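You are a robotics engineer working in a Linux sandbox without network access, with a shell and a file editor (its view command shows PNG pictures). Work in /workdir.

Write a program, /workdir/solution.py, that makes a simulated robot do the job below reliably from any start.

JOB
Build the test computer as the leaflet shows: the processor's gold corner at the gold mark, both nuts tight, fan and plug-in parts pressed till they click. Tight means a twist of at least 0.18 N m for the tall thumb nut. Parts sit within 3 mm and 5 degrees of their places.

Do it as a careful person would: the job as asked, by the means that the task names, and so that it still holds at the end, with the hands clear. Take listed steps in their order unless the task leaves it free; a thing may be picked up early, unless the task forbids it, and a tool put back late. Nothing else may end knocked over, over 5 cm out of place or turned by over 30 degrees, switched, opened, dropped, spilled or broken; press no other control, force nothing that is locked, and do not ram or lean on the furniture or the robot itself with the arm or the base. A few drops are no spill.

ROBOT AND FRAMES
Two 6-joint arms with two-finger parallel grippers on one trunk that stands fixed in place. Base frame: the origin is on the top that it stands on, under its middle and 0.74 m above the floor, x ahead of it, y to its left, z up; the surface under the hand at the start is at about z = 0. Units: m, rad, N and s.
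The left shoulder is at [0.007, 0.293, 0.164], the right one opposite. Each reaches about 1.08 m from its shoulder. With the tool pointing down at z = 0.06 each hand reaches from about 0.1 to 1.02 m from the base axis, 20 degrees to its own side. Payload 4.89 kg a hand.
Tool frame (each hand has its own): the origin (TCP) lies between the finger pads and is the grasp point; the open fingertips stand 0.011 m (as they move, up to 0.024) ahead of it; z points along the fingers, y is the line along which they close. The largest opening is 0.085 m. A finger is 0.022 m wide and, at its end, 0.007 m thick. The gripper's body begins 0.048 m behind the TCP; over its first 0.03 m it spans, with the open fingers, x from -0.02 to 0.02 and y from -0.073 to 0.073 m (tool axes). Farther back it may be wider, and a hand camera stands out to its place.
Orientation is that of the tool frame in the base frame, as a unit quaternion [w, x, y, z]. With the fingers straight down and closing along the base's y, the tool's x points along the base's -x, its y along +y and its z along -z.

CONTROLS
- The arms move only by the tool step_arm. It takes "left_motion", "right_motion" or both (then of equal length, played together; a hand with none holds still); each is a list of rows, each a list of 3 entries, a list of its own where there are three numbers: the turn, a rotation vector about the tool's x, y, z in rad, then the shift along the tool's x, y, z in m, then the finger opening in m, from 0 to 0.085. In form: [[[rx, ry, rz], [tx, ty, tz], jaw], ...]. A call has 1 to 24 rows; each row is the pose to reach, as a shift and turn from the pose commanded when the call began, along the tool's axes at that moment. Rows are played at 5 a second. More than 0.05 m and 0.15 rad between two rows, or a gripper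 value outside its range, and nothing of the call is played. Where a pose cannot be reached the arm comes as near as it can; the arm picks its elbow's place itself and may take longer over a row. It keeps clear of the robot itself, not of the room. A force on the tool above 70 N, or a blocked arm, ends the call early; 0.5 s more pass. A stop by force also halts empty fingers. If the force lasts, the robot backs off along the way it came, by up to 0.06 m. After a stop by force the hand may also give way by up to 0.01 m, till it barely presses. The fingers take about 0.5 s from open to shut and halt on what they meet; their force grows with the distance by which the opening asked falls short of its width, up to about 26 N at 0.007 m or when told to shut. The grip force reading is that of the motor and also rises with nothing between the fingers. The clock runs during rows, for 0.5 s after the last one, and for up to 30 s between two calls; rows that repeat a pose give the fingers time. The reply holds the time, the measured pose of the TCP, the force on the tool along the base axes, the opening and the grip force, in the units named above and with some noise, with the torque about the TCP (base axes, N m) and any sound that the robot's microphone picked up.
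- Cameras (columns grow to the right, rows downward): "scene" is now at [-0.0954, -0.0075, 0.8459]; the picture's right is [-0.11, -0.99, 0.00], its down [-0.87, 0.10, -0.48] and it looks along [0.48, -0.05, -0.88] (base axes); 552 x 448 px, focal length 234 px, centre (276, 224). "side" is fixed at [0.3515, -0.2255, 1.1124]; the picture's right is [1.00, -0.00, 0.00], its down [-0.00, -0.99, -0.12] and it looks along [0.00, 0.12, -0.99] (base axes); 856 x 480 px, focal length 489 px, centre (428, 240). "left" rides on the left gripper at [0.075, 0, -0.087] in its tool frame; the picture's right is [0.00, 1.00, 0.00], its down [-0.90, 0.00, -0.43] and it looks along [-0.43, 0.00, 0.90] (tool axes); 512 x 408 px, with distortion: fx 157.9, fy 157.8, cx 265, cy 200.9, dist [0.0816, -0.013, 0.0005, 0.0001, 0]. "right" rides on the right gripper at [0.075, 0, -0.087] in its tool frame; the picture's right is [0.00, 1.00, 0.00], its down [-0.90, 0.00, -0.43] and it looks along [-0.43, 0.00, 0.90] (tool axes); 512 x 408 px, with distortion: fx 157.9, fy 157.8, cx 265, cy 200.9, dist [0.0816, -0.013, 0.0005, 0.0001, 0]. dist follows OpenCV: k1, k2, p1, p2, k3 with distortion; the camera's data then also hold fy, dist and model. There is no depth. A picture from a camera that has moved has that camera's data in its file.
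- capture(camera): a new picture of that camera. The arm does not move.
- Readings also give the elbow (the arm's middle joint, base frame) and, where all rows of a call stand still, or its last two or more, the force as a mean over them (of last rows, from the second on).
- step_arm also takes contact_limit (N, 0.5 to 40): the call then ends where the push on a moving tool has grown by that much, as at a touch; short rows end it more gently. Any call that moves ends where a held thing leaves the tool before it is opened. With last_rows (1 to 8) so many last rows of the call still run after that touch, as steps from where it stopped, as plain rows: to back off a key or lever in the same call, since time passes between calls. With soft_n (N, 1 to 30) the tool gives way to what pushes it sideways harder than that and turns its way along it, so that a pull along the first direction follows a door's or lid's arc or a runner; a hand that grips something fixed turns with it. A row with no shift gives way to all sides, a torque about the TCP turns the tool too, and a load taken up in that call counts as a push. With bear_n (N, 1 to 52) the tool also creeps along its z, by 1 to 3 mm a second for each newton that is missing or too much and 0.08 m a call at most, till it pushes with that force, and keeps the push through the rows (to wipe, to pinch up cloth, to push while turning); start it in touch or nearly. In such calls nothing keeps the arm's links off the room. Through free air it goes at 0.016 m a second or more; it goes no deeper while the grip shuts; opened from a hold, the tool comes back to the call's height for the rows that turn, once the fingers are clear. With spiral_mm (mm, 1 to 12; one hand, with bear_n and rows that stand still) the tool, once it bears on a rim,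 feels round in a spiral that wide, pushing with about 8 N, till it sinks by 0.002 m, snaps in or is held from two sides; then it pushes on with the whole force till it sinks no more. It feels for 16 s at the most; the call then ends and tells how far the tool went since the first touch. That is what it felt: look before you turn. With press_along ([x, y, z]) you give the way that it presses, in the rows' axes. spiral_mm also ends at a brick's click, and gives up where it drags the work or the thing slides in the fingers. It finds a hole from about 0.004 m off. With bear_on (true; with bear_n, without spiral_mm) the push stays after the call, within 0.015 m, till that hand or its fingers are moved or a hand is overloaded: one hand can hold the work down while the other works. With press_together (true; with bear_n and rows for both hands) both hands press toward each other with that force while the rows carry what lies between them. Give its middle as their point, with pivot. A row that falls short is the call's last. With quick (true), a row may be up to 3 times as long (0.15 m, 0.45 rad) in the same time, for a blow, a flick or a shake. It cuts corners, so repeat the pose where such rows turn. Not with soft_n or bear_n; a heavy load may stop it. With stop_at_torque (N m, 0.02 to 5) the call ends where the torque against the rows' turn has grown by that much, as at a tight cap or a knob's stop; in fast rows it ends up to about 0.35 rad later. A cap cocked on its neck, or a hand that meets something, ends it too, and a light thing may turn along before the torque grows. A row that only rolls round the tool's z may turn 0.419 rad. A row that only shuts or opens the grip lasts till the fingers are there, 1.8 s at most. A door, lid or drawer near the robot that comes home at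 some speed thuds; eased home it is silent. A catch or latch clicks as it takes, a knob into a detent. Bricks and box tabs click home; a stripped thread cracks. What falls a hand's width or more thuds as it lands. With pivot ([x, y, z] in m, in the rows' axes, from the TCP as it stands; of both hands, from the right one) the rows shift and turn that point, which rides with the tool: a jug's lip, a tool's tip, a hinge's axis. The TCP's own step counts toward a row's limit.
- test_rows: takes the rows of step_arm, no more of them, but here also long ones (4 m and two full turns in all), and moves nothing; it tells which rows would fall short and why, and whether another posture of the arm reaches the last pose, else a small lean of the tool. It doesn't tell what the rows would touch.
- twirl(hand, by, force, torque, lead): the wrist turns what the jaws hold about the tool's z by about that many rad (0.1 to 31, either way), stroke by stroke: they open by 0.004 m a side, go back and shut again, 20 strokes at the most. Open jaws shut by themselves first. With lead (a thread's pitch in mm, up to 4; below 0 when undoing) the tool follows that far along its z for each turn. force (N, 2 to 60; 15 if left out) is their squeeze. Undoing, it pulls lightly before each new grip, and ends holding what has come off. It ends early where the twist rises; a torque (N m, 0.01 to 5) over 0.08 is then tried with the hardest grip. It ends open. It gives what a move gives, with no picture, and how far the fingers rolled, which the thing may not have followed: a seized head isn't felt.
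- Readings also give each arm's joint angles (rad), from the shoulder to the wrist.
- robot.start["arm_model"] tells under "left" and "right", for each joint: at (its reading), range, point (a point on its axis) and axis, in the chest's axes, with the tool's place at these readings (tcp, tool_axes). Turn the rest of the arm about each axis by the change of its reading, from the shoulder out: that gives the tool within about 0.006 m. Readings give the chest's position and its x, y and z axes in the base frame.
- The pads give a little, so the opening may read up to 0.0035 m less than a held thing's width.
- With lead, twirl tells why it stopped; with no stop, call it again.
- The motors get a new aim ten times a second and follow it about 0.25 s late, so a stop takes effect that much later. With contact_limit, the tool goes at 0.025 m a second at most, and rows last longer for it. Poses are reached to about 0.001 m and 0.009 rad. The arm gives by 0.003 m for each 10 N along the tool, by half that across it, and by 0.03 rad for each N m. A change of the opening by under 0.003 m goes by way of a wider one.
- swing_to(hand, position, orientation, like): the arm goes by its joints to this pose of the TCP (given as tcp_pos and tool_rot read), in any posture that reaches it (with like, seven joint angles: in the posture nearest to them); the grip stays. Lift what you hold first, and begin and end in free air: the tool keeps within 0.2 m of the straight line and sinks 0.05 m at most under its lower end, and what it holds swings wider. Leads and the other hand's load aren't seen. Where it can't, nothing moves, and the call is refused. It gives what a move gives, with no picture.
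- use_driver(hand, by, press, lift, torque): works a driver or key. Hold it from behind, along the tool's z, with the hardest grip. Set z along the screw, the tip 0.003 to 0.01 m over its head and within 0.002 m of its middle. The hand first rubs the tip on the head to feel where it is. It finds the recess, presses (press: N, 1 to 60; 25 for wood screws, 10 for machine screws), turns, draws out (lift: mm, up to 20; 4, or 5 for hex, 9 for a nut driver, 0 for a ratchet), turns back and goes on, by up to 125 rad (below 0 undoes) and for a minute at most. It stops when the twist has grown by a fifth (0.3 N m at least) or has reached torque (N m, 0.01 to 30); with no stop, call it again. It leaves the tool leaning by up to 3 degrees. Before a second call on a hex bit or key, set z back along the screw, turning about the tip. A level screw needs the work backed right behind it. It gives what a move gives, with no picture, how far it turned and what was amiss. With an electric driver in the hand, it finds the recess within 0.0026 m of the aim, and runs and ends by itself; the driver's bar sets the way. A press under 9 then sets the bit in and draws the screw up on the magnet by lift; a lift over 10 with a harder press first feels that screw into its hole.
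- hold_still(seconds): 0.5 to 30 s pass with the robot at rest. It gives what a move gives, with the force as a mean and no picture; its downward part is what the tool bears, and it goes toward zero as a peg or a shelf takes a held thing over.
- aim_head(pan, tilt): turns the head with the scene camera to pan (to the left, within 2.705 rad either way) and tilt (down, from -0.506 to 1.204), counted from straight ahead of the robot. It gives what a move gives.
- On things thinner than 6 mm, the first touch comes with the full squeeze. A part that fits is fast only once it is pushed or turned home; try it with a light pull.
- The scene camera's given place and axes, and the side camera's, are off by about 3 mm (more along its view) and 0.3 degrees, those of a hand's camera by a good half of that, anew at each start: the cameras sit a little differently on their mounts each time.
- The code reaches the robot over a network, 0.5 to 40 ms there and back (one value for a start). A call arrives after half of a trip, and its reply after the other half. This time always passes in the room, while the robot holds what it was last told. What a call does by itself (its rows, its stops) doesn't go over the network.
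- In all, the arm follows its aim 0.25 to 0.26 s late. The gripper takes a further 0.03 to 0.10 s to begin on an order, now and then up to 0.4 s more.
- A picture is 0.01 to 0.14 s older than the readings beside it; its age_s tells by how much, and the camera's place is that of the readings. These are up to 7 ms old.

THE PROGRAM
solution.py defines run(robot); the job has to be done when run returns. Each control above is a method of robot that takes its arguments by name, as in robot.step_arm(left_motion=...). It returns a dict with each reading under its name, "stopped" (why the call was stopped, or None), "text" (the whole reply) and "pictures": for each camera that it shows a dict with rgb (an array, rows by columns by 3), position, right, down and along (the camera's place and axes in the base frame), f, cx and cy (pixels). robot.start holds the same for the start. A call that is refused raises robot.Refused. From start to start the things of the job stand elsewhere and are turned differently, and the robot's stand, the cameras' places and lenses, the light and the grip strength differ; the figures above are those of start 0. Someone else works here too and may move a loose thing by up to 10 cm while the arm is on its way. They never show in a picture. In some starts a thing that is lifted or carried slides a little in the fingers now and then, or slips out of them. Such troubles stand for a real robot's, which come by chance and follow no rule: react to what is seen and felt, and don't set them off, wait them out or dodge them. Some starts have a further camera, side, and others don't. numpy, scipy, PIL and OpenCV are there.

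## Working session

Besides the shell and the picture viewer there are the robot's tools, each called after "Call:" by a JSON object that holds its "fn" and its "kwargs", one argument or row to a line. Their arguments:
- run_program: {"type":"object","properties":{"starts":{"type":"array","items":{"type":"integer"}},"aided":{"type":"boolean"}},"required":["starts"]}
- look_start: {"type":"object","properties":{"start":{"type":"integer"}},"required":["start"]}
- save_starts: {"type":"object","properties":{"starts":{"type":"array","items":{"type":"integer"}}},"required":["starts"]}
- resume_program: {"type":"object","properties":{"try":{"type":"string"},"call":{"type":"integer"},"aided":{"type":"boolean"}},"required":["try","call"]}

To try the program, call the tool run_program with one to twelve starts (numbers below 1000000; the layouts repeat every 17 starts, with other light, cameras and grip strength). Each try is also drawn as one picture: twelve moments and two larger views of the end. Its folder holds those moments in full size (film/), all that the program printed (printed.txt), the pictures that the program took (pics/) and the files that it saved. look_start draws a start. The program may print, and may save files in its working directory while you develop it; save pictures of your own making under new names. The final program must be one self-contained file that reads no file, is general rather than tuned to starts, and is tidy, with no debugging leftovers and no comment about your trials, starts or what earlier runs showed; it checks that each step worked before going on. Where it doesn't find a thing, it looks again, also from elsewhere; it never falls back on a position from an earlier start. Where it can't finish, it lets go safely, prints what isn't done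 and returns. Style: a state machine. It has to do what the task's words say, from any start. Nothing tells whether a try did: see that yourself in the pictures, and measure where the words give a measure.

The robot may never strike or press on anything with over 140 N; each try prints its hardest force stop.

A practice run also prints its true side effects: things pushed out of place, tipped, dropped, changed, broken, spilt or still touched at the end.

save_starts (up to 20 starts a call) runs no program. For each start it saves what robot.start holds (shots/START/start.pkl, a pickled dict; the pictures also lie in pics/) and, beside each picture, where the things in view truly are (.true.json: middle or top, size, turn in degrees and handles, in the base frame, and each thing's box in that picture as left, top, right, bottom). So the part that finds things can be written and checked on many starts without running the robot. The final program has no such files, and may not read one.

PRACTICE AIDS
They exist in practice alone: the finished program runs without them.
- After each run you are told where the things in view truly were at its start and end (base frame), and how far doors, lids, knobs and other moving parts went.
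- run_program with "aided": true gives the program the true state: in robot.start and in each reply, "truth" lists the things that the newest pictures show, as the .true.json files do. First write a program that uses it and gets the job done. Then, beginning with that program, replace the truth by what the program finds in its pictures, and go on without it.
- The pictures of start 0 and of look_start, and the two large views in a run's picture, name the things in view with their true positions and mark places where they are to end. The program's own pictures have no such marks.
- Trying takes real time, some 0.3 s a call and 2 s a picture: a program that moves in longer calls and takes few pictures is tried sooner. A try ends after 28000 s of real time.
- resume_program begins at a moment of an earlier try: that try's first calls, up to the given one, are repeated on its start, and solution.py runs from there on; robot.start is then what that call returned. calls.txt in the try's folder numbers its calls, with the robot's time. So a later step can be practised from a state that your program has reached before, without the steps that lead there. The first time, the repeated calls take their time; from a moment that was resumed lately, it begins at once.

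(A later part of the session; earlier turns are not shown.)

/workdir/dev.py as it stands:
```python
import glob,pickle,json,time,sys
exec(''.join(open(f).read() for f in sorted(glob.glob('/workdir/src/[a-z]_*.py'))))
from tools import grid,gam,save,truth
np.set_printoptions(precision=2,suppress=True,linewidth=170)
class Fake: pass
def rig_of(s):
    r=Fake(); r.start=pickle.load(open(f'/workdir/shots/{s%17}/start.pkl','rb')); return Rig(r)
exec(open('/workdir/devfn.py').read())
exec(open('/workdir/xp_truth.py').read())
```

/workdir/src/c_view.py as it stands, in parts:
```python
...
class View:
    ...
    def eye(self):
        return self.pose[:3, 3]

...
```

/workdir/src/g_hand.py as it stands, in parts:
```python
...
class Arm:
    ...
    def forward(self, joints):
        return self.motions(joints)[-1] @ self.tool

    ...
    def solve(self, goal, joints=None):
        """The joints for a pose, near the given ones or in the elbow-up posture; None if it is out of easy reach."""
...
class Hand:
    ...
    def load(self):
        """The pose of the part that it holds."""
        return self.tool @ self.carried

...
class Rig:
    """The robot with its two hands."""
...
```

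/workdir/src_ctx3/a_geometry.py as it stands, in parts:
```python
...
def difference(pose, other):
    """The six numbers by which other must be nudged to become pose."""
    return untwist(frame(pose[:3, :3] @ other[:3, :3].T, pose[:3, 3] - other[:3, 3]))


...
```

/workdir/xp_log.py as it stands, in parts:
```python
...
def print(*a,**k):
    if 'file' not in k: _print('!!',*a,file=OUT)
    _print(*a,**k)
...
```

```bash
cd /workdir && export OMP_NUM_THREADS=1 OPENBLAS_NUM_THREADS=1 && cat > r5.py <<'EOF'
from dev import *
np.set_printoptions(precision=3)
d=pickle.load(open('runs/009_start0/fine.pkl','rb')); r=Fake(); r.start=d['start']; arm=Rig(r).left.arm; q0=d['q0']; A=d['A']; F0=arm.forward(q0)
J=np.array([difference(arm.forward(q0+np.radians(.01)*e),F0)/.01 for e in np.eye(6)]).T
print(np.degrees(q0)); print(J)
for tag,dq,T,q,t in d['R']:
    e=np.linalg.solve(J,difference(T,A))
    print('%-14s %5.0f'%(tag,dq[0]/.02),'err',e-dq,'read',np.degrees(q-q0)-dq,'mm',(J@(e-dq))[:3].round(2))
EOF
python3 r5.py
```

```text
[ 39.075   9.638 112.961 122.6    89.993  39.075]
[[-7.333 -0.464 -6.142  3.279  2.662  0.001]
 [-5.319  0.377  4.987 -2.662  3.279  0.   ]
 [ 0.    -8.751 -7.509  1.746 -0.    -0.   ]
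 [ 0.     0.63   0.63  -0.63   0.776  0.   ]
 [-0.     0.776  0.776 -0.776 -0.63  -0.   ]
 [-1.     0.     0.    -0.     0.     1.   ]]
start              0 err [-0.112 -0.059  0.159  0.1    0.    -0.112] read [-0.171 -0.013  0.026  0.013  0.019 -0.171] mm [ 0.2  1.1 -0.5]
sweep              1 err [-0.139 -0.08   0.122  0.032 -0.05  -0.169] read [-0.191 -0.033  0.006 -0.037 -0.031 -0.221] mm [ 0.28  1.07 -0.16]
sweep              2 err [-0.069  0.085  0.017  0.081 -0.1   -0.129] read [-0.096  0.119 -0.014  0.028 -0.081 -0.156] mm [ 0.36 -0.06 -0.72]
sweep              3 err [-0.089  0.065 -0.003  0.031 -0.15  -0.179] read [-0.116 -0.015 -0.034 -0.022 -0.131 -0.206] mm [ 0.34 -0.1  -0.49]
sweep              4 err [-0.109  0.045 -0.023 -0.019 -0.2   -0.229] read [-0.136  0.079 -0.054 -0.072 -0.181 -0.256] mm [ 0.33 -0.13 -0.25]
sweep              5 err [-0.071 -0.019  0.045 -0.024 -0.25  -0.221] read [-0.099 -0.055  0.041 -0.065 -0.231 -0.306] mm [-0.49 -0.16 -0.21]
sweep              6 err [-0.107 -0.034  0.036 -0.058 -0.3   -0.287] read [-0.176 -0.075  0.021 -0.115 -0.281 -0.356] mm [-0.41 -0.09 -0.07]
sweep              7 err [-0.127 -0.054  0.016 -0.108 -0.35  -0.337] read [-0.196 -0.095  0.001 -0.165 -0.331 -0.406] mm [-0.43 -0.12  0.17]
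sweep              8 err [-0.147 -0.074 -0.004 -0.158 -0.4   -0.387] read [-0.216 -0.115 -0.019 -0.215 -0.381 -0.456] mm [-0.45 -0.15  0.4 ]
sweep              9 err [ 0.025 -0.007  0.007 -0.04   0.034  0.099] read [ 0.05  -0.021  0.076  0.079  0.084  0.066] mm [-0.27  0.11 -0.06]
sweep             10 err [ 0.021 -0.032 -0.024 -0.106 -0.016  0.065] read [ 0.03  -0.041 -0.059 -0.086 -0.08   0.016] mm [-0.38 -0.02  0.28]
sweep             11 err [ 0.001 -0.052 -0.044 -0.156 -0.066  0.015] read [ 0.01  -0.061 -0.079 -0.136 -0.13  -0.034] mm [-0.4  -0.05  0.52]
sweep             12 err [-0.024  0.032 -0.018 -0.055 -0.116 -0.041] read [-0.01   0.034  0.016 -0.014 -0.18  -0.084] mm [-0.22 -0.18 -0.25]
sweep             13 err [-0.037  0.005 -0.028 -0.104 -0.166 -0.083] read [-0.03   0.014 -0.004 -0.064 -0.23  -0.134] mm [-0.34 -0.21 -0.01]
sweep             14 err [-0.066 -0.026 -0.036 -0.151 -0.216 -0.142] read [-0.05  -0.006 -0.024 -0.114 -0.28  -0.184] mm [-0.36 -0.14  0.23]
sweep             15 err [-0.077 -0.035 -0.068 -0.204 -0.266 -0.183] read [-0.07  -0.026 -0.044 -0.164 -0.33  -0.234] mm [-0.38 -0.28  0.47]
sweep             14 err [-0.066 -0.026 -0.036 -0.151 -0.216 -0.142] read [-0.05  -0.006 -0.024 -0.114 -0.28  -0.184] mm [-0.36 -0.14  0.23]
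sweep             13 err [-0.046 -0.037 -0.047 -0.164 -0.166 -0.092] read [-0.03  -0.101 -0.004 -0.121 -0.23  -0.134] mm [-0.34 -0.11  0.39]
sweep             12 err [-0.023 -0.021 -0.109 -0.2   -0.116 -0.039] read [-0.01  -0.081  0.016 -0.071 -0.18  -0.084] mm [-0.12 -0.28  0.65]
sweep             11 err [-0.003 -0.001 -0.089 -0.15  -0.066  0.011] read [ 0.01  -0.061  0.036 -0.021 -0.13  -0.034] mm [-0.1  -0.25  0.42]
sweep             10 err [ 0.017  0.019 -0.069 -0.1   -0.016  0.061] read [ 0.03  -0.041  0.056  0.029 -0.08   0.016] mm [-0.08 -0.22  0.18]
sweep              9 err [ 0.037  0.039 -0.049 -0.05   0.034  0.111] read [ 0.05  -0.021  0.076  0.079 -0.03   0.066] mm [-0.07 -0.19 -0.06]
sweep              8 err [ 0.057  0.059 -0.029 -0.     0.084  0.161] read [ 0.07  -0.001  0.096  0.129  0.02   0.116] mm [-0.05 -0.15 -0.3 ]
sweep              7 err [ 0.077  0.079 -0.009  0.05   0.134  0.211] read [0.09  0.019 0.116 0.179 0.07  0.166] mm [-0.03 -0.12 -0.53]
sweep              6 err [ 0.112  0.021 -0.033 -0.022  0.184  0.276] read [-0.005 -0.075  0.021 -0.001  0.12   0.216] mm [-0.21 -0.09  0.03]
sweep              5 err [ 0.107 -0.067 -0.09  -0.157  0.234  0.301] read [ 0.015 -0.113 -0.074 -0.065  0.17   0.266] mm [-0.09  0.14  0.99]
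sweep              4 err [ 0.127 -0.047 -0.07  -0.107  0.284  0.351] read [ 0.035 -0.093 -0.054 -0.015  0.22   0.316] mm [-0.07  0.17  0.75]
sweep              3 err [ 0.147 -0.027 -0.05  -0.057  0.334  0.401] read [ 0.055 -0.073 -0.034  0.035  0.27   0.366] mm [-0.06  0.2   0.51]
sweep              2 err [ 0.167 -0.007 -0.03  -0.007  0.384  0.451] read [ 0.075 -0.053 -0.014  0.085  0.32   0.416] mm [-0.04  0.24  0.28]
sweep              1 err [-0.031 -0.024  0.038  0.003 -0.05  -0.061] read [-0.076 -0.033  0.006 -0.037 -0.031 -0.106] mm [-0.12  0.17 -0.06]
sweep              0 err [-0.018  0.003  0.048  0.051  0.    -0.018] read [-0.056 -0.013  0.026  0.128  0.019 -0.056] mm [ 0.   0.2 -0.3]
sweep             -1 err [0.002 0.023 0.068 0.101 0.05  0.032] read [-0.036  0.007  0.046  0.178  0.069 -0.006] mm [ 0.02  0.23 -0.54]
sweep             -2 err [0.022 0.043 0.088 0.151 0.1   0.082] read [-0.016  0.027  0.066  0.228  0.119  0.044] mm [ 0.04  0.26 -0.78]
sweep             -3 err [ 0.033 -0.01   0.059  0.078  0.15   0.123] read [ 0.004 -0.067 -0.028  0.048  0.169  0.094] mm [ 0.06  0.4  -0.21]
sweep             -4 err [0.061 0.01  0.096 0.146 0.2   0.181] read [ 0.024 -0.047 -0.008  0.098  0.219  0.144] mm [-0.03  0.43 -0.55]
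sweep             -5 err [0.081 0.022 0.108 0.18  0.25  0.231] read [ 0.044 -0.027  0.012  0.148  0.269  0.194] mm [-0.01  0.46 -0.69]
sweep             -6 err [0.101 0.042 0.128 0.23  0.3   0.281] read [ 0.064 -0.007  0.032  0.198  0.319  0.244] mm [ 0.01  0.49 -0.93]
sweep             -7 err [0.113 0.07  0.139 0.278 0.35  0.323] read [0.084 0.013 0.052 0.248 0.369 0.294] mm [ 0.13  0.52 -1.17]
sweep             -8 err [ 0.164 -0.002  0.096  0.175  0.4    0.404] read [0.104 0.033 0.072 0.184 0.419 0.344] mm [-0.15  0.45 -0.4 ]
sweep             -9 err [-0.039 -0.072  0.055  0.023 -0.034 -0.113] read [-0.106 -0.062  0.034 -0.053 -0.047 -0.122] mm [-0.03  0.29  0.26]
sweep            -10 err [-0.088 -0.005  0.094  0.05  -0.056 -0.131] read [-0.086 -0.042  0.054  0.112  0.003 -0.072] mm [ 0.08  0.62 -0.58]
sweep            -11 err [ 0.01   0.024  0.092  0.103  0.155 -0.004] read [-0.066 -0.022  0.074  0.162  0.053 -0.022] mm [ 0.1   0.65 -0.72]
sweep            -12 err [-0.048  0.028  0.126  0.135  0.044 -0.031] read [-0.046 -0.002  0.094  0.212  0.103  0.028] mm [ 0.12  0.68 -0.95]
sweep            -13 err [-0.028  0.048  0.146  0.185  0.094  0.019] read [-0.026  0.018  0.114  0.262  0.153  0.078] mm [ 0.14  0.71 -1.19]
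sweep            -14 err [-0.008  0.068  0.166  0.235  0.144  0.069] read [-0.006  0.038  0.134  0.312  0.203  0.128] mm [ 0.16  0.74 -1.43]
sweep            -15 err [0.012 0.088 0.186 0.285 0.194 0.119] read [0.014 0.058 0.154 0.362 0.253 0.178] mm [ 0.18  0.78 -1.67]
sweep            -14 err [-0.008  0.068  0.166  0.235  0.144  0.069] read [-0.006  0.038  0.134  0.312  0.203  0.128] mm [ 0.16  0.74 -1.43]
sweep            -13 err [ 0.042 -0.001  0.259  0.427  0.239  0.088] read [-0.026  0.018  0.114  0.262  0.153  0.078] mm [ 0.14  0.71 -1.19]
sweep            -12 err [-0.013  0.003  0.183  0.256  0.116  0.003] read [-0.046 -0.002  0.094  0.212  0.103  0.028] mm [ 0.12  0.68 -0.95]
sweep            -11 err [-0.033 -0.017  0.163  0.206  0.066 -0.047] read [-0.066 -0.022  0.074  0.162  0.053 -0.022] mm [ 0.1   0.65 -0.72]
sweep            -10 err [-0.053 -0.037  0.143  0.156  0.016 -0.097] read [-0.086 -0.042  0.054  0.112  0.003 -0.072] mm [ 0.08  0.62 -0.48]
sweep             -9 err [-0.073 -0.057  0.123  0.106 -0.034 -0.147] read [-0.106 -0.062  0.034  0.062 -0.047 -0.122] mm [ 0.07  0.59 -0.24]
sweep             -8 err [-0.093 -0.077  0.103  0.056 -0.084 -0.197] read [-0.126 -0.082  0.014  0.012 -0.097 -0.172] mm [ 0.05  0.55 -0.  ]
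sweep             -7 err [-0.113 -0.097  0.083  0.006 -0.134 -0.247] read [-0.146 -0.102 -0.006 -0.038 -0.147 -0.222] mm [0.03 0.52 0.23]
sweep             -6 err [-0.133 -0.117  0.063 -0.044 -0.184 -0.297] read [-0.166 -0.122 -0.026 -0.088 -0.197 -0.272] mm [0.01 0.49 0.47]
sweep             -5 err [-0.135 -0.037  0.095  0.058 -0.234 -0.329] read [-0.186 -0.027  0.012 -0.023 -0.247 -0.322] mm [-0.01  0.26 -0.29]
sweep             -4 err [-0.155 -0.057  0.075  0.008 -0.284 -0.379] read [-0.206 -0.047 -0.008 -0.073 -0.297 -0.372] mm [-0.03  0.23 -0.05]
sweep             -3 err [-0.175 -0.077  0.055 -0.042 -0.334 -0.429] read [-0.226 -0.067 -0.028 -0.123 -0.347 -0.422] mm [-0.04  0.2   0.19]
sweep             -2 err [-0.195 -0.097  0.035 -0.092 -0.384 -0.479] read [-0.246 -0.087 -0.048 -0.173 -0.397 -0.472] mm [-0.06  0.16  0.42]
sweep             -1 err [ 0.001 -0.003  0.082  0.09   0.05   0.031] read [0.021 0.007 0.046 0.063 0.069 0.051] mm [-0.08  0.33 -0.44]
sweep              0 err [-0.028 -0.025  0.083  0.057  0.    -0.028] read [-0.056 -0.013  0.026  0.013  0.019 -0.056] mm [-0.1  0.4 -0.3]
hold               0 err [-0.028 -0.025  0.083  0.057  0.    -0.028] read [-0.056 -0.013  0.026  0.013  0.019 -0.056] mm [-0.1  0.4 -0.3]
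hold               0 err [-0.028 -0.025  0.083  0.057  0.    -0.028] read [-0.056 -0.013  0.026  0.013  0.019 -0.056] mm [-0.1  0.4 -0.3]
hold               0 err [-0.028 -0.025  0.083  0.057  0.    -0.028] read [-0.056 -0.013  0.026  0.013  0.019 -0.056] mm [-0.1  0.4 -0.3]
hold               0 err [-0.028 -0.025  0.083  0.057  0.    -0.028] read [-0.056 -0.013  0.026  0.013  0.019 -0.056] mm [-0.1  0.4 -0.3]
out5               5 err [-0.182 -0.124  0.12  -0.054 -0.25  -0.332] read [-0.156 -0.113  0.041 -0.122 -0.231 -0.306] mm [-0.19  0.84  0.09]
step5              0 err [-0.057 -0.09   0.126  0.037  0.    -0.057] read [-0.056 -0.127  0.141  0.013  0.019 -0.056] mm [-0.2  0.8 -0.1]
out5               5 err [-0.165 -0.137  0.101 -0.086 -0.25  -0.315] read [-0.156 -0.113  0.041 -0.122 -0.231 -0.306] mm [-0.29  0.74  0.29]
ramp5              0 err [-0.049 -0.081  0.151  0.07   0.    -0.049] read [-0.056 -0.127  0.141  0.013  0.019 -0.056] mm [-0.3  0.8 -0.3]
out5              -5 err [0.123 0.024 0.036 0.11  0.25  0.273] read [ 0.101 -0.027  0.012  0.034  0.269  0.251] mm [-0.11  0.06 -0.29]
step5              0 err [-0.049  0.078 -0.078  0.     0.    -0.049] read [-0.056  0.045 -0.088  0.013  0.019 -0.056] mm [ 0.8 -0.1 -0.1]
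out5              -5 err [ 0.106 -0.028  0.03   0.052  0.25   0.256] read [ 0.044 -0.027 -0.046 -0.023  0.269  0.194] mm [-0.11  0.26  0.11]
ramp5             -0 err [-0.016 -0.019 -0.012 -0.031  0.    -0.016] read [-0.056 -0.013 -0.088 -0.102  0.019 -0.056] mm [0.1 0.1 0.2]
out10             10 err [0.04  0.083 0.001 0.124 0.056 0.083] read [-0.085  0.074 -0.059  0.029 -0.08   0.016] mm [ 0.22 -0.32 -0.52]
step10             0 err [-0.069  0.024 -0.004 -0.069 -0.072 -0.069] read [-0.056  0.045  0.026  0.013 -0.096 -0.056] mm [ 0.1  0.3 -0.3]
out10             10 err [ 0.028  0.039 -0.111 -0.122 -0.016  0.072] read [-0.085 -0.041 -0.059 -0.086 -0.08   0.016] mm [ 0.02 -0.42  0.28]
ramp10             0 err [-0.058  0.044 -0.046 -0.091 -0.072 -0.058] read [-0.056 -0.013  0.026  0.013 -0.096 -0.056] mm [ 0.2  0.1 -0.2]
out10            -10 err [-0.015 -0.08   0.143  0.113  0.016 -0.059] read [-0.086 -0.042  0.112  0.112  0.003 -0.072] mm [-0.32  0.52 -0.18]
step10             0 err [-0.004 -0.075  0.047 -0.117 -0.072 -0.004] read [-0.056 -0.127  0.026 -0.102 -0.096 -0.056] mm [-0.8  0.3  0.1]
out10            -10 err [ 0.015 -0.139  0.111  0.022  0.016 -0.028] read [-0.086 -0.156  0.054 -0.117  0.003 -0.072] mm [-0.62  0.42  0.42]
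ramp10            -0 err [-0.117  0.049  0.074  0.106 -0.161 -0.117] read [-0.056  0.045  0.026  0.128 -0.096 -0.056] mm [ 0.3  0.2 -0.8]
out20             20 err [-0.039  0.116 -0.058  0.136  0.112  0.163] read [-0.055  0.046 -0.087  0.102  0.107  0.204] mm [ 1.33 -0.03 -0.34]
step20             0 err [-0.25  -0.01  -0.028 -0.054 -0.161 -0.25 ] read [-0.286 -0.013 -0.088 -0.102 -0.096 -0.286] mm [1.4 0.8 0.2]
out20             20 err [-0.076  0.043  0.036  0.229  0.023  0.126] read [-0.055  0.046 -0.087  0.102  0.107  0.147] mm [ 1.13  0.07 -0.24]
ramp20             0 err [-0.005  0.045  0.027  0.055 -0.161 -0.119] read [ 0.001  0.045  0.026  0.128 -0.096 -0.056] mm [-0.4 -0.5 -0.5]
out20            -20 err [0.054 0.046 0.128 0.291 0.194 0.081] read [-0.     0.044  0.14   0.211  0.217  0.141] mm [ 0.27  0.23 -0.86]
step20             0 err [-0.124 -0.078  0.107  0.012 -0.161 -0.238] read [-0.056 -0.127  0.141  0.013 -0.096 -0.171] mm [-0.1  0.6 -0.1]
out20            -20 err [ 0.052 -0.019  0.103  0.201  0.194  0.079] read [-0.    -0.014  0.025  0.211  0.217  0.027] mm [ 0.17  0.33 -0.26]
ramp20            -0 err [-0.064  0.064 -0.048 -0.001 -0.161 -0.179] read [-0.056  0.045 -0.088  0.013 -0.096 -0.171] mm [ 0.3 -0.4 -0.2]
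out50             50 err [-0.159 -0.099  0.087  0.044 -0.277  0.06 ] read [-0.197 -0.038 -0.057 -0.081 -0.189  0.022] mm [0.08 0.21 0.3 ]
step50             0 err [ 0.069 -0.086  0.153  0.229 -0.017  0.069] read [ 0.001 -0.013  0.141  0.128  0.019  0.001] mm [-0.7 -0.3  0. ]
out50             50 err [ 0.089 -0.189  0.185  0.247  0.028 -0.036] read [ 0.147 -0.153  0.058  0.091  0.097 -0.093] mm [-0.82 -0.19  0.7 ]
ramp50             0 err [ 0.026 -0.157  0.192  0.269 -0.106  0.141] read [ 0.001 -0.127  0.141  0.185 -0.096  0.115] mm [-0.7 -0.3  0.4]
out50            -50 err [ 0.15  -0.301  0.333  0.443  0.066  0.046] read [ 0.141 -0.216  0.224  0.278  0.112  0.037] mm [-1.38 -0.21  0.9 ]
step50             0 err [-0.052 -0.092  0.213  0.282 -0.017 -0.396] read [-0.056 -0.127  0.141  0.185 -0.096 -0.4  ] mm [ 0.   0.5 -0.3]
out50            -50 err [ 0.1   -0.06   0.039  0.156  0.172 -0.118] read [ 0.141 -0.044 -0.062 -0.008  0.227 -0.077] mm [ 0.02 -0.21  0.5 ]
ramp50            -0 err [ 0.079  0.068 -0.089 -0.271 -0.056  0.194] read [ 0.001  0.045 -0.146 -0.273  0.019  0.115] mm [-1.1 -0.3 -0.4]
degauss10 0.6      0 err [ 0.111  0.151 -0.271 -0.354  0.106  0.341] read [ 0.001  0.159 -0.26  -0.273  0.133  0.345] mm [-0.1 -0.6  0.1]
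degauss10 0.8      0 err [-0.017  0.031  0.114  0.128 -0.161 -0.131] read [-0.056 -0.013  0.141  0.128 -0.21  -0.171] mm [-0.6 -0.2 -0.9]
degauss10 0.6      0 err [-0.11   0.041 -0.09  -0.065 -0.161 -0.225] read [-0.056  0.045 -0.146 -0.102 -0.096 -0.171] mm [ 0.7 -0.2  0.2]
degauss10 0.8      0 err [-0.109 -0.069  0.148  0.063 -0.161 -0.224] read [-0.056 -0.013  0.141  0.013 -0.096 -0.171] mm [-0.3  0.6 -0.4]
degauss20 0.6      0 err [ 0.079  0.13  -0.238 -0.431  0.033 -0.15 ] read [ 0.001  0.045 -0.146 -0.388  0.133 -0.171] mm [-0.5 -0.3 -0.1]
degauss20 0.8      0 err [ 0.01   0.014  0.03   0.027 -0.161  0.124] read [ 0.001 -0.013  0.026  0.013 -0.21   0.001] mm [-0.6 -0.5 -0.3]
degauss20 0.6      0 err [-0.046  0.092 -0.065  0.01  -0.161  0.068] read [-0.056  0.045 -0.088  0.013 -0.096  0.001] mm [ 0.3 -0.6 -0.3]
degauss20 0.8      0 err [-0.074  0.093 -0.128 -0.14  -0.233 -0.303] read [-0.056  0.045 -0.146 -0.216 -0.21  -0.286] mm [ 0.2 -0.6 -0.1]
```

```bash
cd /workdir && ls && wc -l src/*.py && cat mk.sh && cat src/a_geometry.py src/b_shape.py
```

```text
MR.pkl
ba.py
base0.py
cal0.pkl
close.pkl
dev.py
devfn.py
fake.py
found_0.pkl
found_10.pkl
m1.py
m2.py
m3.py
m4.py
m5.py
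m6.py
m7.py
mk.sh
pics
q1.py
q10.py
q2.py
q3.py
q4.py
q5.py
q6.py
q7.py
q8.py
q9.py
r1.py
r2.py
r3.py
r4.py
r5.py
runs
shots
solution.py
src
src_ctx3
start0
t2.py
t_find.py
t_plan.py
tools.py
truths.pkl
v
xp1.py
xp2.py
xp3.py
xp_common.py
xp_log.py
xp_truth.py
  178 src/a_geometry.py
  178 src/b_shape.py
  197 src/c_view.py
  126 src/d_models.py
  125 src/e_parts.py
  138 src/f_find.py
  219 src/g_hand.py
  270 src/h_plan.py
  217 src/i_cell.py
  356 src/k_job.py
 2004 total
cd /workdir; cat src/[a-z]_*.py xp_log.py "$@" > solution.py; python3 -c "compile(open('/workdir/solution.py').read(),'s','exec')"
import functools
import itertools

import cv2
import numpy as np
from scipy import ndimage
from scipy.spatial.transform import Rotation

# ----------------------------------------------------------------------------
# Poses and solids
# ----------------------------------------------------------------------------

X, Y, Z = np.eye(3)
SAME = np.eye(4)


def frame(rot=None, at=(0, 0, 0)):
    pose = np.eye(4)
    if rot is not None:
        pose[:3, :3] = rot
    pose[:3, 3] = at
    return pose


def shift(x, y, z):
    return frame(None, (x, y, z))


def turn(axis, degrees):
    return frame(cv2.Rodrigues(np.radians(degrees) * np.asarray(axis, float))[0])


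def twist(six):
    """The pose for a shift (mm) and a rotation vector (degrees)."""
    return frame(cv2.Rodrigues(np.radians(six[3:6]))[0], six[:3])


def untwist(pose):
    return np.r_[pose[:3, 3], Rotation.from_matrix(pose[:3, :3]).as_rotvec(degrees=True)]


def inverse(pose):
    return frame(pose[:3, :3].T, -pose[:3, :3].T @ pose[:3, 3])


def carry(pose, points):
    return np.asarray(points, float) @ pose[:3, :3].T + pose[:3, 3]


def raised(pose, height):
    return shift(0, 0, height) @ pose


def nudged(pose, six):
    """The pose shifted, and turned about its own origin, along the base axes."""
    step = twist(np.asarray(six, float))
    return frame(step[:3, :3] @ pose[:3, :3], pose[:3, 3] + step[:3, 3])


def difference(pose, other):
    """The six numbers by which other must be nudged to become pose."""
    return untwist(frame(pose[:3, :3] @ other[:3, :3].T, pose[:3, 3] - other[:3, 3]))


def apart(pose, other):
    """Distance (mm) and angle (degrees) between two poses."""
    six = difference(pose, other)
    return norm(six[:3]), norm(six[3:])


def norm(vectors):
    return np.linalg.norm(vectors, axis=-1)


def unit(vectors):
    vectors = np.asarray(vectors, float)
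    return vectors / np.maximum(norm(vectors), 1e-9)[..., None]


def axes_from(z_axis, y_hint):
    x_axis = unit(np.cross(y_hint, z_axis))
    return np.column_stack([x_axis, np.cross(unit(z_axis), x_axis), unit(z_axis)])


def spread(low, high, step):
    """Evenly spaced cell middles from low to high."""
    count = max(1, int(round((high - low) / step)))
    return low + (np.arange(count) + 0.5) * (high - low) / count


class Boxes:
    """Oriented boxes, for clearance and line-of-sight tests."""

    def __init__(self, poses=(), halves=()):
        self.poses = np.asarray(poses, float).reshape(-1, 4, 4)
        self.halves = np.asarray(halves, float).reshape(-1, 3)

    def __add__(self, other):
        return Boxes(np.concatenate([self.poses, other.poses]), np.concatenate([self.halves, other.halves]))

    def __len__(self):
        return len(self.halves)

    def __getitem__(self, which):
        return Boxes(self.poses[which], self.halves[which])

    def at(self, pose):
        return Boxes(pose @ self.poses, self.halves)

    def grown(self, margin):
        return Boxes(self.poses, self.halves + margin)

    def bounds(self):
        reach = np.einsum("nij,nj->ni", abs(self.poses[:, :3, :3]), self.halves)
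        return self.poses[:, :3, 3] - reach, self.poses[:, :3, 3] + reach

    def near(self, point, radius):
        return self[self.distances(np.array([point], float))[0] < radius]

    def local(self, points):
        return np.einsum("pni,nij->pnj", points[:, None] - self.poses[:, :3, 3], self.poses[:, :3, :3], optimize=True)

    def distances(self, points):
        """Signed distance of each point to each box."""
        outside = abs(self.local(points)) - self.halves
        return norm(np.maximum(outside, 0)) + np.minimum(outside.max(-1), 0)

    def crossed(self, points, eye):
        """For each point and box: does the box cut the line from the point to the eye?"""
        start = self.local(points)
        way = self.local(np.array([eye], float)) - start
        way[abs(way) < 1e-9] = 1e-9
        first, second = (-self.halves - start) / way, (self.halves - start) / way
        enter, leave = np.minimum(first, second).max(-1), np.maximum(first, second).min(-1)
        return (enter < leave) & (leave > 0) & (enter < 1)

    def corners(self):
        signs = np.array(list(itertools.product((-1, 1), repeat=3)))
        return (signs * self.halves[:, None]) @ self.poses[:, :3, :3].transpose(0, 2, 1) + self.poses[:, None, :3, 3]

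    def gap(self, other, far=30.0):
        """A lower bound of the clearance between two sets of boxes; negative where they overlap."""
        (low, high), (other_low, other_high) = self.bounds(), other.bounds()
        rough = np.maximum(low[:, None] - other_high, other_low - high[:, None]).max(-1, initial=-1e9)
        mine, theirs = np.nonzero(rough < far)
        if not len(mine):
            return far
        one, two = self.poses[mine, :3, :3].transpose(0, 2, 1), other.poses[theirs, :3, :3].transpose(0, 2, 1)
        skew = np.cross(one[:, :, None], two[:, None]).reshape(-1, 9, 3)
        axes = np.concatenate([one, two, np.where(norm(skew)[..., None] > 1e-3, unit(skew), Z)], 1)
        between = self.poses[mine, :3, 3] - other.poses[theirs, :3, 3]
        gaps = (abs(axes @ between[..., None]) - abs(axes @ one.transpose(0, 2, 1)) @ self.halves[mine, :, None]
                - abs(axes @ two.transpose(0, 2, 1)) @ other.halves[theirs, :, None])
        return min(far, np.maximum(gaps.max((1, 2)), rough[mine, theirs]).min())


def block(xs, ys, zs):
    """One box between the given limits."""
    limits = np.array([xs, ys, zs], float)
    return Boxes(frame(None, limits.mean(1)), abs(limits[:, 1] - limits[:, 0]) / 2)


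def beam(start, end, half_x, half_y, extra=0.0, y_hint=None):
    """One box from start to end, longer by extra at both ends."""
    start, end = np.asarray(start, float), np.asarray(end, float)
    if y_hint is None:
        y_hint = np.eye(3)[np.argmin(abs(end - start))]
    return Boxes(frame(axes_from(end - start, y_hint), (start + end) / 2), (half_x, half_y, norm(end - start) / 2 + extra))


def rod(start, end, radius):
    """Boxes that fill a cylinder."""
    one = beam(start, end, radius * 0.97, radius * 0.42)
    return Boxes([one.poses[0] @ turn(Z, angle) for angle in (0, 45, 90, 135)], [one.halves[0]] * 4)


def total(many):
    return sum(many, Boxes())


# Colours as the logarithms of red and blue over green, with the grey of the kitting board as neutral.
HUES = [(-0.5, -0.32), (0.62, -0.02), (-0.27, 0.44), (-0.56, 0.33), (0.47, -0.45), (0.13, -0.5), (0.33, 0.08), (-0.28, 0.22), (0, 0)]
GREEN, RED, BLUE, CYAN, COPPER, GOLD, PINK, TABLE, GREY, DARK, METAL = range(11)
DIRECTIONS = np.array([(np.sqrt(1 - z * z) * np.cos(2.4 * k), np.sqrt(1 - z * z) * np.sin(2.4 * k), z)
                       for k, z in enumerate(spread(-1, 1, 0.0125))], np.float32)


class Shape:
    """The model of a thing: solids, with points along their edges and on their coloured faces."""

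    def __init__(self, step=2.0, face_step=2.5):
        self.step, self.face_step = step, face_step
        self.boxes = Boxes()
        self.edges = np.zeros((0, 16))  # point, tangent, two face normals, round side?, solid, weight, exact?
        self.faces = np.zeros((0, 9))   # point, normal, area, colour, solid

    def _edge(self, start, end, one, two, weight, rounded=False, exact=True):
        start, end = np.asarray(start, float), np.asarray(end, float)
        if weight:
            length = norm(end - start)
            points = start + spread(0, 1, self.step / length)[:, None] * (end - start)
            rest = np.r_[unit(end - start), one, two, rounded, len(self.boxes) - 1, weight * length / len(points), exact]
            self.edges = np.vstack([self.edges, np.c_[points, np.tile(rest, (len(points), 1))]])

    def _face(self, points, normals, area, colour):
        if colour is not None:
            rest = np.tile([area / len(points), colour, len(self.boxes) - 1], (len(points), 1))
            self.faces = np.vstack([self.faces, np.c_[points, np.broadcast_to(normals, points.shape), rest]])

    def box(self, xs, ys, zs, colour=None, weight=1.0):
        self.boxes += block(xs, ys, zs)
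        middle, half = self.boxes.poses[-1, :3, 3], self.boxes.halves[-1]
        for k in range(3):
            along, one, two = np.eye(3)[[k, k - 1, k - 2]]
            for a, b in itertools.product((-1, 1), repeat=2):
                base = middle + half * (a * one + b * two)
                self._edge(base - half * along, base + half * along, a * one, b * two, weight)
            grid = np.array([a * one + b * two for a in spread(-half[k - 1], half[k - 1], self.face_step)
                             for b in spread(-half[k - 2], half[k - 2], self.face_step)])
            for side in (-1, 1):
                self._face(middle + side * half * along + grid, side * along, 4 * half[k - 1] * half[k - 2], colour)
        return self

    def cylinder(self, x, y, radius, zs, colour=None, weight=1.0):
        self.boxes += block((x - 0.9 * radius, x + 0.9 * radius), (y - 0.9 * radius, y + 0.9 * radius), zs)
        angles = spread(0, 2 * np.pi, 2 * np.pi / (32 if radius > 4 else 16))
        outward = np.c_[np.cos(angles), np.sin(angles), 0 * angles]
        for one, two in zip(outward, np.roll(outward, 1, 0)):
            foot = (x, y, 0) + radius * unit(one + two)
            self._edge(foot + zs[0] * Z, foot + zs[1] * Z, one, two, weight, rounded=True)
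        angles = spread(0, 2 * np.pi, min(self.face_step / radius, 1.0))
        outward = np.c_[np.cos(angles), np.sin(angles), 0 * angles]
        heights = spread(*zs, self.face_step)
        self._face(np.vstack([(x, y, z) + radius * outward for z in heights]), np.tile(outward, (len(heights), 1)),
                   2 * np.pi * radius * (zs[1] - zs[0]), colour)
        count = max(1, int(np.pi * (radius / self.face_step) ** 2))
        angles, radii = 2.4 * np.arange(count), radius * np.sqrt((np.arange(count) + 0.3) / (count + 0.5))
        for z, side in zip(zs, (-1, 1)):
            self.ring(x, y, z, radius, side, weight, rim=True)
            self._face(np.c_[x + radii * np.cos(angles), y + radii * np.sin(angles), np.full(count, z)],
                       side * Z, np.pi * radius ** 2, colour)
        return self

    def ring(self, x, y, z, radius, side=1, weight=1.0, rim=False):
        """A circle on a face that looks along side * z."""
        for angle in spread(0, 2 * np.pi, min(self.step / radius, 0.6)):
            outward = np.array([np.cos(angle), np.sin(angle), 0])
            point, half = (x, y, z) + radius * outward, np.cross(Z, outward) * min(self.step, 0.6 * radius) / 2
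            self._edge(point - half, point + half, side * Z, outward if rim else side * Z, weight)
        return self

    def paint(self, xs, ys, zs, colour, weight=1.0):
        """Give the faces within these limits another colour."""
        inside = block(xs, ys, zs).distances(self.faces[:, :3])[:, 0] <= 0
        self.faces[inside, 6] *= weight
        self.faces[inside, 7] = colour
        return self

    def hatch(self, xs, ys, z):
        """Close lines along y on a face that looks up: they tell what the thing is, but not exactly where."""
        for k, x in enumerate(spread(*xs, 0.4)):
            y = np.interp(0.618 * k % 1, (0, 1), ys)
            self._edge((x, y - 1, z), (x, y + 1, z), Z, Z, 1.2, exact=False)
        return self

    def outline(self, xs, ys, z):
        """A rectangle drawn on a face that looks up."""
        corners = [(xs[0], ys[0], z), (xs[1], ys[0], z), (xs[1], ys[1], z), (xs[0], ys[1], z)]
        for start, end in zip(corners, corners[1:] + corners[:1]):
            self._edge(start, end, Z, Z, 1.0)
        return self

    def _unhidden(self, points, solids, eye):
        crossed = self.boxes.crossed(points + 0.05 * unit(eye - points), eye)
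        return ~(crossed & (np.arange(len(self.boxes)) != solids[:, None])).any(1)

    def edges_from(self, eye):
        """The edge points that can be seen from eye (in the shape's frame)."""
        sight = unit(eye - self.edges[:, :3])
        one, two = (sight * self.edges[:, 6:9]).sum(1), (sight * self.edges[:, 9:12]).sum(1)
        edges = self.edges[np.where(self.edges[:, 12] > 0, one * two < 0, np.maximum(one, two) > 0.03)]
        return edges[self._unhidden(edges[:, :3], edges[:, 13], eye)]

    def faces_from(self, eye):
        """The face points that can be seen from eye, with the area that they show."""
        facing = (unit(eye - self.faces[:, :3]) * self.faces[:, 3:6]).sum(1)
        faces = self.faces[facing > 0.05]
        faces[:, 6] *= facing[facing > 0.05]
        return faces[self._unhidden(faces[:, :3], faces[:, 8], eye)]

    def size(self):
        low, high = self.boxes.bounds()
        return high.max(0) - low.min(0)

    def middle(self):
        return self.boxes.bounds()[0].min(0) + self.size / 2

    def colour(self):
        return np.bincount(self.faces[:, 7].astype(int), self.faces[:, 6]).argmax()

    @functools.lru_cache(maxsize=None)
    def sketch(self, direction, count):
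        """As seen from one of the directions: so many points on edges, beside those along the edges, on faces and
        round the outline; the colours of the face points; the length of the edges and the area of the faces."""
        sight = DIRECTIONS[direction]
        eye = self.middle + sight * (170 + max(self.size) / 2)
        edges, faces = self.edges_from(eye), self.faces_from(eye)
        outside = np.concatenate([edges[:, :3] + side * unit(np.cross(edges[:, 3:6], sight)) for side in (-5, 5)])
        outside = outside[~self.boxes.grown(2.5).crossed(2 * outside - eye, eye).any(1)]
        sums = [np.cumsum(edges[:, 14] * norm(np.cross(edges[:, 3:6], sight))), np.cumsum(faces[:, 6]), np.arange(len(outside))]
        edges, faces, outside = (points[np.searchsorted(upto, spread(0, 1, 1 / count) * upto[-1])]
                                 for points, upto in zip((edges, faces, outside), sums))
        points = np.r_[edges[:, :3], edges[:, :3] + edges[:, 3:6], faces[:, :3], outside[::2]].T.astype(np.float32)
        return points, faces[:, 7].astype(np.int32), sums[0][-1], sums[1][-1]


# ----------------------------------------------------------------------------
# The hand
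# ----------------------------------------------------------------------------

WIDE = 85.0
DOWN = turn(Y, 180)
MOUNT = shift(75, 0, -87) @ turn(Y, -25.52) @ turn(Z, 90)
PALM = (block((-12, 12), (-22, 22), (-70, -48)) + block((-19, 19), (-40, 40), (-100, -66))
        + rod((0, 0, -150), (0, 0, -97), 39) + block((-59, -33), (-18, 18), (-119, -83)))
CAMERA_BODY = (block((-21, 21), (-16, 16), (-26, 3)).at(MOUNT) + beam((30, 0, -135), (80, 0, -105), 7, 8, y_hint=Y))


def tip_depth(opening):
    """How far the fingertips stand ahead of the TCP."""
    return np.sqrt(57.5 ** 2 - (37 - (WIDE - opening) / 2) ** 2) - 33


def fingers(opening):
    """The pads and their backs."""
    tip, half = tip_depth(opening), opening / 2
    one = block((-11, 11), (half, half + 7.5), (tip - 38, tip)) + block((-8, 8), (half + 7, half + 13), (tip - 40, tip - 7))
    return one + one.at(turn(Z, 180))


def knuckles(opening):
    tip, half = tip_depth(opening), opening / 2
    swing = np.arcsin(37 / 57.5) - np.arcsin((37 - (WIDE - opening) / 2) / 57.5)
    elbow = np.array([0, 30.6 + 31.8 * np.cos(swing - 0.13), -83.5 + 31.8 * np.sin(swing - 0.13)])
    inner, outer = np.array([0, half + 7.7, tip - 44.5]), np.array([0, half + 25.7, tip - 51])
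    one = (beam((0, 13.2, -77.5), inner, 6, 17.5, -3, X) + beam(elbow, outer, 6, 13.5, 5, X)
           + beam(inner, outer, 7.5, 10, 6, X) + beam((0, 30.6, -83.5), elbow, 7, 13.5, 6, X))
    return one + one.at(turn(Z, 180))


@functools.lru_cache(maxsize=200)
def hand_boxes(opening):
    return fingers(opening) + knuckles(opening) + PALM + CAMERA_BODY
```

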